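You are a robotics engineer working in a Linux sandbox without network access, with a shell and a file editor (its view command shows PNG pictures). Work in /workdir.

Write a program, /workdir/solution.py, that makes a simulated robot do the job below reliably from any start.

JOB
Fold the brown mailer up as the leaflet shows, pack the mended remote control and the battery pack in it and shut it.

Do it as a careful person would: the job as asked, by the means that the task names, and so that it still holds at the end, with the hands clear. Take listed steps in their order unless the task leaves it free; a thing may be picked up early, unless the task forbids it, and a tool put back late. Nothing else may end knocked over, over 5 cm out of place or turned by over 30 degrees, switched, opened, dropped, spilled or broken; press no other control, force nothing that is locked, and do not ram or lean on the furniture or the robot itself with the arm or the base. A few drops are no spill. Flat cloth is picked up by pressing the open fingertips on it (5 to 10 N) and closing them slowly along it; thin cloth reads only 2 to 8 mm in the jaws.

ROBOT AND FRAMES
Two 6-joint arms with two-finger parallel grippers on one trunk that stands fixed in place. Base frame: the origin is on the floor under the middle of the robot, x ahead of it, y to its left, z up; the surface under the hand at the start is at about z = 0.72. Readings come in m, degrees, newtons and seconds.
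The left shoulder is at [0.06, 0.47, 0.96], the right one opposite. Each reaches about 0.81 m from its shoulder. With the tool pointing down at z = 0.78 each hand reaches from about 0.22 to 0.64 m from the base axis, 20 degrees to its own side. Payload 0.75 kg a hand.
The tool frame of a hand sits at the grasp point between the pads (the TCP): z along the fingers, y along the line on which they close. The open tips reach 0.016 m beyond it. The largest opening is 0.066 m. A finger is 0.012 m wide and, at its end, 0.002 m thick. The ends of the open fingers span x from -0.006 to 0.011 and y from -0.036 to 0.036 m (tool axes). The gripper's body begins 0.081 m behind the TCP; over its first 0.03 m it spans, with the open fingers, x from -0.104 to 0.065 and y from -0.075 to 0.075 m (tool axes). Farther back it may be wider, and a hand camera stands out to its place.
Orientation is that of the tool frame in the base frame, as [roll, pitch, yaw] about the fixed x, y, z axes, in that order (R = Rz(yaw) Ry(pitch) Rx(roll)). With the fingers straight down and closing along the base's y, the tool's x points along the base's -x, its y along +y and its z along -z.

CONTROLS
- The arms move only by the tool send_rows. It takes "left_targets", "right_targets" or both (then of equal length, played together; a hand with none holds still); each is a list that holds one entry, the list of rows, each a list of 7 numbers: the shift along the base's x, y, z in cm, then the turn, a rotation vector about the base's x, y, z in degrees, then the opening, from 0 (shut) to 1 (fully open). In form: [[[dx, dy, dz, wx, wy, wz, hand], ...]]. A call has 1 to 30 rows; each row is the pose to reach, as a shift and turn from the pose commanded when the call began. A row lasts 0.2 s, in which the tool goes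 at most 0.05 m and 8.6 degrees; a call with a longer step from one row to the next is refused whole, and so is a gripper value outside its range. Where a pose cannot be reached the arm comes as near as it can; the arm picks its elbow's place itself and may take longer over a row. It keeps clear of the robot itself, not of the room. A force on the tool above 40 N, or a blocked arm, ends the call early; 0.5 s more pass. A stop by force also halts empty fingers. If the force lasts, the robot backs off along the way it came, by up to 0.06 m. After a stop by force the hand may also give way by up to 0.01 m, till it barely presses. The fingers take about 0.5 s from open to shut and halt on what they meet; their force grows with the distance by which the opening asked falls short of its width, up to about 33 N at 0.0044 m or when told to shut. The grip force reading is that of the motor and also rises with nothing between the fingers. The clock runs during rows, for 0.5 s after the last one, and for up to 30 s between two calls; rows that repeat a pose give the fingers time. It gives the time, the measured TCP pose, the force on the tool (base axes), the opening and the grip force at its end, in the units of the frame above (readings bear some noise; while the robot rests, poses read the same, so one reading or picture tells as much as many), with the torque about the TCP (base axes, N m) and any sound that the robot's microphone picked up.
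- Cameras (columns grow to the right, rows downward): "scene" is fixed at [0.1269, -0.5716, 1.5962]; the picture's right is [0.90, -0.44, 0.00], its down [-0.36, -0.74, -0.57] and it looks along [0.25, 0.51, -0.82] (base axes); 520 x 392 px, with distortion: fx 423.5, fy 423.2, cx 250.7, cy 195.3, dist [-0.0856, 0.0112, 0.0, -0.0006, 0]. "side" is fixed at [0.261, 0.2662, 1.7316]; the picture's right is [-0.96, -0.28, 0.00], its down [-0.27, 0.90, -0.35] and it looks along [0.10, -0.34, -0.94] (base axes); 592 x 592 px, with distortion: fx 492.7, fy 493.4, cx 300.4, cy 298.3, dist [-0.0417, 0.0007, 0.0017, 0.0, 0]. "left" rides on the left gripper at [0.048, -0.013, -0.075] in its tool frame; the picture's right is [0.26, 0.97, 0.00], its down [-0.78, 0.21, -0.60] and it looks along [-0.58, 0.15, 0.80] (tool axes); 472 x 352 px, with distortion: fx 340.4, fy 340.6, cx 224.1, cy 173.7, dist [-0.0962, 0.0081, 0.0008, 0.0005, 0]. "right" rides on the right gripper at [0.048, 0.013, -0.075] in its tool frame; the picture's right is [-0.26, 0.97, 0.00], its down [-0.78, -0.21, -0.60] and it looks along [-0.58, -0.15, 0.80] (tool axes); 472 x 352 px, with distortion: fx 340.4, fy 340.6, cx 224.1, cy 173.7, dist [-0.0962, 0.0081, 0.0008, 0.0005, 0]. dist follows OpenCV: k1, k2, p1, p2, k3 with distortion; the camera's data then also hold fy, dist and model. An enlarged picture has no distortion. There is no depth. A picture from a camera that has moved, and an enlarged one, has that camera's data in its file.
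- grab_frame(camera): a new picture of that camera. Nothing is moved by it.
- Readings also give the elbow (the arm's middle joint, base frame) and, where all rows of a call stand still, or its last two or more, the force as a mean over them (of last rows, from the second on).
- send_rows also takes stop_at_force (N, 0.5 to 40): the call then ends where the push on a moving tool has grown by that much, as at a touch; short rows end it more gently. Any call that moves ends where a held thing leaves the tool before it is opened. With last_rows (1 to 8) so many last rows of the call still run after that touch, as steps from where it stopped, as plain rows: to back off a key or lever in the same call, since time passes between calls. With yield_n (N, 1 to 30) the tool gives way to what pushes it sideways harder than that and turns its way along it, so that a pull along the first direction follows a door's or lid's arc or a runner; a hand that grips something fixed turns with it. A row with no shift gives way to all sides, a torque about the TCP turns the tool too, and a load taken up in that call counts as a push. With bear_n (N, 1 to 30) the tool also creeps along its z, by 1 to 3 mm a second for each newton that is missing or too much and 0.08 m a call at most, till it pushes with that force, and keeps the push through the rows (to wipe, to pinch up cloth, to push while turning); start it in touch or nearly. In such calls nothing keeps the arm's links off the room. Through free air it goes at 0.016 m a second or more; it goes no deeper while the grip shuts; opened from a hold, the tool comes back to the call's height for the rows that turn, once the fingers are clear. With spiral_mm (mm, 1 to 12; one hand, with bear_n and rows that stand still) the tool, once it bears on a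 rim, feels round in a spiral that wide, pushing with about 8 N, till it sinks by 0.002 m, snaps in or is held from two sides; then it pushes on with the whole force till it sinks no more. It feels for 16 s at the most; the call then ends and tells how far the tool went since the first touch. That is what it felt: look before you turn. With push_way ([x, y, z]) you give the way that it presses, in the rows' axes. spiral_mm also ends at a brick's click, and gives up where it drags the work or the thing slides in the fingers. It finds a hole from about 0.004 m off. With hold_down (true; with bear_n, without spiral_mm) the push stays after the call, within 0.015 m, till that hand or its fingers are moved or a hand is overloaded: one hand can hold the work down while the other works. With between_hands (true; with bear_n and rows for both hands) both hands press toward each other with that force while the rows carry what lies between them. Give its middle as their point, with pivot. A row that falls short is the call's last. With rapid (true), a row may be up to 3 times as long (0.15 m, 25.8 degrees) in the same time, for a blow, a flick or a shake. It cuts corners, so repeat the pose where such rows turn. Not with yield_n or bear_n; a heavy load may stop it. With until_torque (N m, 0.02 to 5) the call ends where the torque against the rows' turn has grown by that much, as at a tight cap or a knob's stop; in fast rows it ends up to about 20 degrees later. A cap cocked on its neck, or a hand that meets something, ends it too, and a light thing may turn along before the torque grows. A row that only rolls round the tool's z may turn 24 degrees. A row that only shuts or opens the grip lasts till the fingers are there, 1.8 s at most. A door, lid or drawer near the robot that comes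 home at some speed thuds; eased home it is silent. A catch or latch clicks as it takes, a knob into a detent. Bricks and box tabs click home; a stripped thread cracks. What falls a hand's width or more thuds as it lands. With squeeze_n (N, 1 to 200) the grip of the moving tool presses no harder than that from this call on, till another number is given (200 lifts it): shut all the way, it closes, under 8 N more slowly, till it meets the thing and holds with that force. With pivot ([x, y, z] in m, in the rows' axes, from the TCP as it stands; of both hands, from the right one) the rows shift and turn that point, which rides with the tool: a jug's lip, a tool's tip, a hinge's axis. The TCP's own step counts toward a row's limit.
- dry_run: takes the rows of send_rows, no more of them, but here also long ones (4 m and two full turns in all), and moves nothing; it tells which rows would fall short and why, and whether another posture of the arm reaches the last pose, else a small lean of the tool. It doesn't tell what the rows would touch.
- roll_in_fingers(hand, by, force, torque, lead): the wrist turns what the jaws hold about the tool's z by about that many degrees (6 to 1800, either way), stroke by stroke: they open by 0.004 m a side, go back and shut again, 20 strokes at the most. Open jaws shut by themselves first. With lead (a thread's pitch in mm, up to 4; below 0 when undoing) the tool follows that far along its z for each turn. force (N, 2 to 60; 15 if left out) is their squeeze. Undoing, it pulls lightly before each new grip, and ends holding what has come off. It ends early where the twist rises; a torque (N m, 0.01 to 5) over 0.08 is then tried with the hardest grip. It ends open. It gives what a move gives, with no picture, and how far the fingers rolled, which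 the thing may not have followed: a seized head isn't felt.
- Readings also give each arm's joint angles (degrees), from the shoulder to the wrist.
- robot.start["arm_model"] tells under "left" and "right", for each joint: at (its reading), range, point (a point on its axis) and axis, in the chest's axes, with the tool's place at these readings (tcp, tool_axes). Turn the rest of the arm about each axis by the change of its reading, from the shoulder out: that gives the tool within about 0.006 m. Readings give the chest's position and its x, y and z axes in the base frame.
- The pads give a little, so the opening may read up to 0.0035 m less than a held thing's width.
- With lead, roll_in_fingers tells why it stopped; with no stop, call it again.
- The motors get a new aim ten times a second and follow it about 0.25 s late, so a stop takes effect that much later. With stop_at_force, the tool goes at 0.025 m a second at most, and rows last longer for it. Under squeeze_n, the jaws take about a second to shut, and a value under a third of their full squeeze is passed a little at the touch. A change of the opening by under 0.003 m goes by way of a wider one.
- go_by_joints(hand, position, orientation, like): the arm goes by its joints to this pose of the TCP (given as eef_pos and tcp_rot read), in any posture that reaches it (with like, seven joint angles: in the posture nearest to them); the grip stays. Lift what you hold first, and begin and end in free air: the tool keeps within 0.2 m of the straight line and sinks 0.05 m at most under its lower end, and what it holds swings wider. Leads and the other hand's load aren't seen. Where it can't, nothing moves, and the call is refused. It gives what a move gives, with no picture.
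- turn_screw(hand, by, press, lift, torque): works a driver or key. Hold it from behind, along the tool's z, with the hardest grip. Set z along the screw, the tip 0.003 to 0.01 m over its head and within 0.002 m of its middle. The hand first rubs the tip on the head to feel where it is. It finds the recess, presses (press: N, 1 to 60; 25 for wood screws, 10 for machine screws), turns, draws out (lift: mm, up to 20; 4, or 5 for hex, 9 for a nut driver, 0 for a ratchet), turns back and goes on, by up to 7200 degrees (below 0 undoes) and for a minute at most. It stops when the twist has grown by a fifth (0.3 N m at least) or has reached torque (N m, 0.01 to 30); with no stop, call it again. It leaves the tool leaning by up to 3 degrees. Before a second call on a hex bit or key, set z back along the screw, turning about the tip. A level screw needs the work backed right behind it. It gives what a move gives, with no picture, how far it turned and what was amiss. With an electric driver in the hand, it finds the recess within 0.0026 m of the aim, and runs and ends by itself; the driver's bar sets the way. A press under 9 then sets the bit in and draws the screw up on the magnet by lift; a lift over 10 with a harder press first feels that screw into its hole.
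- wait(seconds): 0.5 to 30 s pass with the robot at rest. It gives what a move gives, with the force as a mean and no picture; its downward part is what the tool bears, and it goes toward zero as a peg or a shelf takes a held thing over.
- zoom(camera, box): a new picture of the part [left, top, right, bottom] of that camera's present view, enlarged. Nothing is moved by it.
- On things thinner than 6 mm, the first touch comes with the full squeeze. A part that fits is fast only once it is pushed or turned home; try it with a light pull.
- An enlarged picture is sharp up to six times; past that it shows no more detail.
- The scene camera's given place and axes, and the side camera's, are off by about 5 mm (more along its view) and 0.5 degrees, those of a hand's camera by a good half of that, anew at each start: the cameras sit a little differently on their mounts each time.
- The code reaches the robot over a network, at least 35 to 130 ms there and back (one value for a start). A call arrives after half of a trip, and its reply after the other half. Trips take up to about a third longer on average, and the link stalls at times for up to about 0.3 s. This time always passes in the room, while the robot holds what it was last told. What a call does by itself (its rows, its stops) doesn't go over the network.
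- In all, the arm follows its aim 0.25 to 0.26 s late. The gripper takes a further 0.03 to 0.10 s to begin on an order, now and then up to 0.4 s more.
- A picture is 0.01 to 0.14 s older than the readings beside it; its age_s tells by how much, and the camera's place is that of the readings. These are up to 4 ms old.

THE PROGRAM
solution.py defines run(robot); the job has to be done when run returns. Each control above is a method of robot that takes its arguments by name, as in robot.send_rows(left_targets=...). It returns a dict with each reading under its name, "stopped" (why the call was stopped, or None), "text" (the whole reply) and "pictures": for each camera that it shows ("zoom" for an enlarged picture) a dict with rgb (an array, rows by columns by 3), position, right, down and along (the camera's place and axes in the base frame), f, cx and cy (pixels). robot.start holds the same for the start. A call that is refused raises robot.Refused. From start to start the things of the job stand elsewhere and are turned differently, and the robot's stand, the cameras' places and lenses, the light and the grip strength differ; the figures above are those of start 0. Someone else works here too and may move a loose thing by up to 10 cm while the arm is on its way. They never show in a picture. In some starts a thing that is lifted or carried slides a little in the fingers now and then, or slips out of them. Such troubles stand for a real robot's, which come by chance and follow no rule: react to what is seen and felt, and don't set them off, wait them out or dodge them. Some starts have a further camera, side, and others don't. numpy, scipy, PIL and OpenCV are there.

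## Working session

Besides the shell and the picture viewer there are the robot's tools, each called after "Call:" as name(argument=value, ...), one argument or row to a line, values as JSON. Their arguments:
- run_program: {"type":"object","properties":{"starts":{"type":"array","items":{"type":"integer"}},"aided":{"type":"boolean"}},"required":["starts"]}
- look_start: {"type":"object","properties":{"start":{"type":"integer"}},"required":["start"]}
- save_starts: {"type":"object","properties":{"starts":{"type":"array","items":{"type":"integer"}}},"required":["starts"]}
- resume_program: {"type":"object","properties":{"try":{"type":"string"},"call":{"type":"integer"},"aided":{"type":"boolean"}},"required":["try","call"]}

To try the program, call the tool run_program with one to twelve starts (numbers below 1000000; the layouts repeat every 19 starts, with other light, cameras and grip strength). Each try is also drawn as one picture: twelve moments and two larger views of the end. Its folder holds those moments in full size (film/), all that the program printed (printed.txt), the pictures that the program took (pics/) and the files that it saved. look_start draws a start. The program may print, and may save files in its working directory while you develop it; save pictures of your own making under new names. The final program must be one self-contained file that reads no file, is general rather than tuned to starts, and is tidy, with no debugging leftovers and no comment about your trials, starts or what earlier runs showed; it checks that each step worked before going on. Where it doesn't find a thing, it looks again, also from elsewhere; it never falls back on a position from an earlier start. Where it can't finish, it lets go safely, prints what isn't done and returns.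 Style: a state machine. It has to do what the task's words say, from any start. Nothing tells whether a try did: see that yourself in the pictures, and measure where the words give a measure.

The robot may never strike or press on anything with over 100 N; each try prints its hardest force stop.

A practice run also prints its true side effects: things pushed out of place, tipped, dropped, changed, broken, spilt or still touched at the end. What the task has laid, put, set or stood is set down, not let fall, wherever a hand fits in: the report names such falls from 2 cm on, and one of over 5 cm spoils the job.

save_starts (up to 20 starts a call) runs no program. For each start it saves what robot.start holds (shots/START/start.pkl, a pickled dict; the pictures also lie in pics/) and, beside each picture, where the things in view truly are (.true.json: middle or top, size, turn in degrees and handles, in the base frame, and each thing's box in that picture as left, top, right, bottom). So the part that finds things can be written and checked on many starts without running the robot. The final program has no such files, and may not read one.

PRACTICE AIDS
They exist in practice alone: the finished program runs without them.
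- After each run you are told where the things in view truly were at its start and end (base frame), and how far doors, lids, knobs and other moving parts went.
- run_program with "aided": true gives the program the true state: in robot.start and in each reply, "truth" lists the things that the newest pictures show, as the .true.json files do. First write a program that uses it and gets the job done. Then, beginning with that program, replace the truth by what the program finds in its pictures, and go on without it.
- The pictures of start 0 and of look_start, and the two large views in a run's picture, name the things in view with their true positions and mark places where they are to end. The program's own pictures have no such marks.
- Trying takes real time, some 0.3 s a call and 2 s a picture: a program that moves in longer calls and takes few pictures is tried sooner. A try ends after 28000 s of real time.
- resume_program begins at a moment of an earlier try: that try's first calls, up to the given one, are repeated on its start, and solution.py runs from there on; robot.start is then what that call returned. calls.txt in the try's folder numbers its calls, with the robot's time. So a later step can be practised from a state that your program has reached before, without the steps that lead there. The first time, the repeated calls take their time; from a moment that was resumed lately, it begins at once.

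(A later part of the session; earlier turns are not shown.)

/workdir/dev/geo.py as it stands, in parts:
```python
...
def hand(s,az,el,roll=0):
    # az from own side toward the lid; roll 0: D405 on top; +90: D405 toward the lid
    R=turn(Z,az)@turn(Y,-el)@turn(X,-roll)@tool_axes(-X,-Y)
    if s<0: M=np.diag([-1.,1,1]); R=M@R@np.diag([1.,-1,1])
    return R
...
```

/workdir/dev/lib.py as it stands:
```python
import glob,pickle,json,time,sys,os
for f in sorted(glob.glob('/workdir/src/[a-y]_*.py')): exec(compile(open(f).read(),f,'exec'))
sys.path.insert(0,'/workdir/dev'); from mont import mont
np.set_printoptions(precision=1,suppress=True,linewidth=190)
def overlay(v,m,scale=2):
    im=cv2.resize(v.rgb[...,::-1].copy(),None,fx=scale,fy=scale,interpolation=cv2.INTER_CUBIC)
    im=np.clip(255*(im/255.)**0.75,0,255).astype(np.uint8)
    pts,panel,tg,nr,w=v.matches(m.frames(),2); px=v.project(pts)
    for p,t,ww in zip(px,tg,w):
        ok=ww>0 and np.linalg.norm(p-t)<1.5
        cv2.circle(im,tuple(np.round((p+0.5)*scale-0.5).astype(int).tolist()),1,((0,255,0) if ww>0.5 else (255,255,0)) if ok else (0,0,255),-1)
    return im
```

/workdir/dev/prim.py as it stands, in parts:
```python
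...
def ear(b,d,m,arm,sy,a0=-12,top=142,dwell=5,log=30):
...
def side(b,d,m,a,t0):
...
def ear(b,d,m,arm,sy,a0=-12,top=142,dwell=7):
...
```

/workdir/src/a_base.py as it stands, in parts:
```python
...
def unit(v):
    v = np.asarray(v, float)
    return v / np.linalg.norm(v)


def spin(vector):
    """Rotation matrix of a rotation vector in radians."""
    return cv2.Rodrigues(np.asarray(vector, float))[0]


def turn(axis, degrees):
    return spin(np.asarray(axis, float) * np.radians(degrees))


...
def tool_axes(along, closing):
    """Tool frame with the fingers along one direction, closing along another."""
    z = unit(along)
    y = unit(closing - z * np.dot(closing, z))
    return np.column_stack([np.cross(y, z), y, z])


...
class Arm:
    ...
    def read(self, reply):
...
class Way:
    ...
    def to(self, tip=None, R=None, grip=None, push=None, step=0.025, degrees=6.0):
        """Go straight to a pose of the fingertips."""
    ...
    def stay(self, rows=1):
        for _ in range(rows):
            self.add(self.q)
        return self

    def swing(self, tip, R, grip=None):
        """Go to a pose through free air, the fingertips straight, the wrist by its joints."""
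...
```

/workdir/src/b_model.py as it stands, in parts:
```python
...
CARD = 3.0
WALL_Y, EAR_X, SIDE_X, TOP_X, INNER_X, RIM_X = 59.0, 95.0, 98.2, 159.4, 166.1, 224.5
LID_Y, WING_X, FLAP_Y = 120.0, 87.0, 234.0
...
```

```bash
cd /workdir && cat > src/c_move.py <<'E'


# ---------------------------------------------------------------- strokes
# Poses are those of the right hand in the mailer's frame (mm, degrees, newtons).
# "end" is 1 for the back wall and -1 for the front wall.

def vec(*values):
    return np.array(values, float)


def sincos(degrees):
    return np.sin(np.radians(degrees)), np.cos(np.radians(degrees))


def stance(bearing, elevation, roll):
    """Axes of the hand.

    The wrist lies at that bearing (0 to the right, 90 toward the lid) and elevation from the fingertips.
    With roll 0 the large camera is on top, with roll 90 toward the lid.
    """
    return turn(Z, bearing) @ turn(Y, -elevation) @ turn(X, -roll) @ tool_axes(-X, -Y)


class Stroke(Way):
    """A way given in the mailer's frame for the right hand; the left hand takes its mirror image."""

    def __init__(self, arm, mailer):
        super().__init__(arm)
        self.mailer = mailer

    @property
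    def frame(self):
        return self.mailer.axes @ np.diag([-self.arm.side, 1.0, 1.0])

    @property
    def point(self):
        return (self.tip - self.mailer.origin) @ self.frame * 1000

    def world(self, point, axes):
        tip = self.tip if point is None else self.mailer.origin + self.frame @ point / 1000
        return tip, self.R if axes is None else self.frame @ axes @ np.diag([1.0, -self.arm.side, 1.0])

    def move(self, point=None, axes=None, grip=None, push=None, step=25.0, degrees=6.0):
        push = None if push is None else self.frame @ push
        return self.to(*self.world(point, axes), grip, push, step / 1000, degrees)

    def shift(self, x, y, z, **more):
        return self.move(self.point + vec(x, y, z), **more)

    def fly(self, point, axes, grip=None):
        return self.swing(*self.world(point, axes), grip)

    def ease(self):
        """Stop pushing."""
        return self.move(push=np.zeros(3))


def in_step(*strokes):
    """Let the shorter strokes wait for the longest."""
    count = max(len(stroke.rows) for stroke in strokes)
    for stroke in strokes:
        stroke.stay(count - len(stroke.rows))


def bending(angle, rest, full):
    """The share of its full resistance that a crease puts up at this angle."""
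    return np.clip((angle - rest) / max(14, full - rest), 0, 1)


def heel(axes):
    """How far the lower corner of a fingertip lies below its middle."""
    return 5 * abs(axes[2, 0]) * Z


def on_wall(end, angle, x, reach, off):
    """A point that far from the crease of the front or back wall, off its outer side."""
    s, c = sincos(angle)
    return vec(x, end * (WALL_Y + reach * c + off * s), CARD / 2 + reach * s - off * c)


def wall_normal(end, angle):
    s, c = sincos(angle)
    return vec(0, -end * s, c)


def on_side(outer, top, inner, reach, off):
    """A point on the inner side wall, off its outer side."""
    s, c = sincos(np.cumsum([outer, top, inner]))
    lengths = vec(TOP_X - SIDE_X, INNER_X - TOP_X, reach)
    return vec(SIDE_X + lengths @ c + off * s[2], 0, CARD / 2 + lengths @ s - off * c[2])


def on_lid(back, lid, x, along, flap=0, beyond=0, off=0):
    """A point along the lid, or beyond it on the tuck flap, off the outer side."""
    s, c = sincos(np.cumsum([back, lid, flap]))
    lengths = vec(LID_Y - WALL_Y, along, beyond)
    return vec(x, WALL_Y + lengths @ c + off * s[2], CARD / 2 + lengths @ s - off * c[2])


class Pinch:
    """One finger presses the flat card down; the other takes the rim beyond a crease and lifts it."""

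    def __init__(self, anchor, bearing, axes, hinge, crease, askew=False):
        self.anchor, self.across, self.axes = anchor, turn(Z, bearing) @ Y, axes
        self.hinge, self.crease, self.askew = vec(*hinge, CARD / 2), crease, askew

    def pose(self, tilt, angle, width):
        lean = turn(np.cross(Z, self.across), tilt)
        across, axes = lean @ self.across, lean @ self.axes
        rim = self.anchor - across * (width + 3) + self.askew * 5 * np.cross(self.across, Z)
        lifted = self.hinge + turn(self.crease, angle) @ (rim - self.hinge)
        T = turn(self.crease, angle / 2 if self.askew else angle)
        foot = self.anchor + heel(T @ axes)
        T = spin(np.cross(unit(T @ (rim - self.anchor)), unit(lifted - (foot if self.askew else self.anchor)))) @ T
        T = turn(T @ Z, self.askew * np.interp(angle, [0, 6, 35, 50], [0, 2, 2, 0.6])) @ T
        closing = np.linalg.norm(rim - self.anchor) - np.linalg.norm(lifted - self.anchor)
        return foot - T @ across * (width + 2 - closing) / 2, T @ axes


SIDE_PINCH = Pinch(vec(154, -4.7, CARD), 33, stance(33, 90, 0), (TOP_X, 0), -Y, askew=True)
BACK_PINCH = Pinch(vec(100.6, 54.05, CARD), 176, stance(-4, 92, 0), (0, WALL_Y), X)
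FRONT_PINCH = Pinch(vec(70, -56.5, CARD), 0, stance(0, 80, 0), (0, -WALL_Y), -X)


def lid_fork(angle):
    """Half-open jaws astride the side of the tuck flap, while the back wall stands at this angle."""
    elevation = np.interp(angle, [6, 12, 25, 40, 60, 80, 100, 120, 140, 160], [35, 26, 15, 8, 5, 0, 0, -8, -14, -23])
    axes = turn(X, angle) @ stance(np.interp(angle, [25, 60], [-8, 0]), elevation,
                                   np.interp(angle, [60, 120, 176], [-90, -75, -90]))
    width = np.interp(angle, [6, 14], [40, 28])
    across = axes[:, 1] * np.sign(axes[:, 1] @ wall_normal(1, angle))
    under = on_wall(1, angle, 62, 193, 2 + max(0, 20 * np.tan(np.radians(elevation - 5))))
    return under + across * width / 2, axes, width / 66


def front_fork(angle):
    """Half-open jaws astride the top of the front wall, the outer finger against it."""
    width = np.interp(angle, [20, 35, 50], [66, 40, 26])
    outside = on_wall(-1, angle, 25, 61, 1.5) + vec(0, 1, -12) if angle < 90 else on_wall(-1, angle, 25, 49, 1.5)
    return outside + Y * width / 2, stance(0, 58, 0), width / 66


def ear_touch(end, angle):
    """Shut fingers against the outside of an ear."""
    (s, c), off = sincos(angle), np.interp(angle, [0, 60, 125, 160], [9, 5, 5, 7])
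    knots = [0, 45, 90, 125, 160]
    if end > 0:
        axes = stance(np.interp(angle, knots, [16, 9, 0, -8, -10]), np.interp(angle, knots, [40, 44, 47, 47, 47]), -90)
    else:
        axes = stance(np.interp(angle, knots, [-8, -8, 0, 2, 10]), np.interp(angle, knots, [40, 42, 44, 44, 38]),
                      np.interp(angle, [0, 90], [-35, -90]))
    return vec(EAR_X + 43 * c + off * s, end * (WALL_Y - 43 * s + off * c), 13), axes, 0


def wing_touch(back, angle):
    """Shut fingers against the outside of a lid wing; the lid gives way a little."""
    (s, c), off = sincos(angle), np.interp(angle, [0, 60, 125, 160], [8, 5, 5, 7])
    lid = np.interp(angle, [-10, 20, 60, 100, 140], [0, 8, 5, 0, -2])
    point = on_lid(back, lid, WING_X + 43 * c + off * s, 62, off=off * c - 43 * s)
    return point, stance(np.interp(angle, [0, 60, 145], [26, 10, -8]), 15, -100), 0


def flap_fork(back, angle, lead, width):
    """Narrow jaws astride the side of the tuck flap, rolled ahead of it by lead."""
    return (on_lid(back, 0, 67, 114, angle, 17),
            turn(X, back + angle) @ turn(Z, 21) @ turn(X, lead) @ stance(0, 0, -90), width / 66)


def lid_span(back, lid, flap, heading=None):
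    """One finger on the outside of the lid; the other on the tuck flap, or wide open along a heading."""
    back = np.interp(lid, [0, 15], [back, 89])
    on_top = on_lid(back, lid, 40, 80, off=2.5)
    span = on_lid(back, lid, 40, 114, flap, 25, 2.5) - on_top if heading is None else turn(X, heading) @ Y * 66
    axes = turn(X, np.degrees(np.arctan2(-span[2], -span[1]))) @ stance(0, np.interp(lid, [0, 40], [25, 38]), 180)
    return on_top + span / 2, axes, min(np.linalg.norm(span) / 66, 1)


# Shut fingers under the inner side wall: x, z, and the push along x and z.
SIDE_RAISE = [(220, 5, -1, 0), (209, 19, -2.5, 1), (194, 35, -2.5, 1), (169, 55, -2.5, 1), (153, 72, -2, 0.7),
              (126, 84, -1.6, 0), (97, 88, -1.6, -0.3), (78, 86.5, -1.5, -1), (64, 81, -1.2, -2), (56, 70, -1, -2.6)]

# The side wall rolled down between the jaws: its three creases, the inner finger's reach along the inner wall,
# the hand's elevation, the x of the outer finger, and the push along x and z.
SIDE_ROLL = np.array([
    (48, 42, 3, 33, 72, 200, -0.5, 0), (68, 48, 3, 33, 72, 200, -1.2, -0.3), (84, 58, 4, 33, 72, 200, -1.6, -1),
    (88, 70, 5, 33, 72, 200, -1.6, -2), (89, 81, 8, 33, 72, 200, -1.2, -3), (90, 90, 11, 35, 72, 115, -1, -3),
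    (90, 97, 20, 42, 78, 104, -2, -4), (90, 98, 38, 48, 87, 101, -2, -4), (90, 98, 58, 50, 95, 100.2, -2, -3),
    (90, 88, 83, 50, 92.5, 100, -2, -1), (90, 78, 102, 50, 89, 99.7, -2, -1)])


def side_roll(stage):
    """Pose, grip and push at a stage of SIDE_ROLL."""
    *creases, reach, elevation, outer_x, push_x, push_z = (
        np.interp(stage, np.arange(len(SIDE_ROLL)), column) for column in SIDE_ROLL.T)
    finger = on_side(*creases, reach, np.interp(sum(creases), [100, 180, 270], [3.5, 2.5, 1.5])) - 6 * Y
    s, c = sincos(elevation)
    width, lean = min(66, (outer_x - finger[0]) / s), np.interp(finger[0], [90, 130], [8, 4])
    axes = turn(X, lean) @ stance(lean - 8, elevation, np.interp(finger[0], [110, 180], [-90, -78]))
    return finger + vec(s, 0, -c) * width / 2, axes, width / 66, vec(push_x, 0, push_z)
E
cat > /tmp/q6.py <<'E'
exec(open('/workdir/dev/lib.py').read())
O={}; 
for f in ('a_base','b_model','c_move'): exec(open('old/src_v1/%s.py'%f).read(),O)
exec(open('dev/prim.py').read(),O)
def cmp(n,a,b): print(n,np.abs(a[0]-b['point']).max().round(2),np.abs(a[1]-b.get('axes',a[1])).max().round(3),round(a[2]-b.get('grip',0),3),end=' | ')
for t in (6,40,130): cmp('fork',lid_fork(t),O['fork'](t))
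for t in (12,120): cmp('edge',front_fork(t),O['edgefork'](t))
for t in (-10,120): cmp('ear',ear_touch(1,t),O['earpose'](t,1)); cmp('ear',ear_touch(-1,t),O['earpose'](t,-1)); cmp('wing',wing_touch(87,t),O['wingpose'](t))
cmp('flap',flap_fork(87,50,20,10),O['flapfork'](50,20,10))
cmp('vee',lid_span(87,-8,50),O['vee'](-8,50)); cmp('vee',lid_span(87,50,108),O['vee'](50,108)); cmp('vee',lid_span(87,80,0,205),O['vee'](80,0,wide=(205,66)))
for u in (0,5.5,10): cmp('curl',side_roll(u),O['curlpose'](u))
be=np.radians(33); n=vec(-np.sin(be),np.cos(be),0); ax=tool_axes(-Z,n); wd=vec(n[1],-n[0],0)
if ax[:,0]@wd>0: ax=ax@np.diag([-1,-1,1])
print('\n',ax,'\n',stance(33,90,0),'\n',stance(33,90,180))
E
python3 /tmp/q6.py
```

```text
fork 0.0 0.0 0.0 | fork 0.0 0.0 0.0 | fork 0.0 0.0 0.0 | edge 0.0 0.0 0.0 | edge 0.0 0.0 0.0 | ear 0.0 0.0 0 | ear 0.0 0.0 0 | wing 0.0 0.0 0 | ear 0.0 0.0 0 | ear 0.0 0.0 0 | wing 0.0 0.0 0 | flap 0.0 0.0 0.0 | vee 0.0 0.0 0.0 | vee 0.0 0.0 0.0 | vee 0.0 0.0 0.0 | curl 0.0 0.0 0.0 | curl 0.0 0.0 -0.0 | curl 0.0 0.0 0.0 | 
 [[-0.8 -0.5 -0. ]
 [-0.5  0.8 -0. ]
 [ 0.   0.  -1. ]] 
 [[ 0.8  0.5 -0. ]
 [ 0.5 -0.8 -0. ]
 [-0.   0.  -1. ]] 
 [[-0.8 -0.5 -0. ]
 [-0.5  0.8 -0. ]
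 [ 0.   0.  -1. ]]
```

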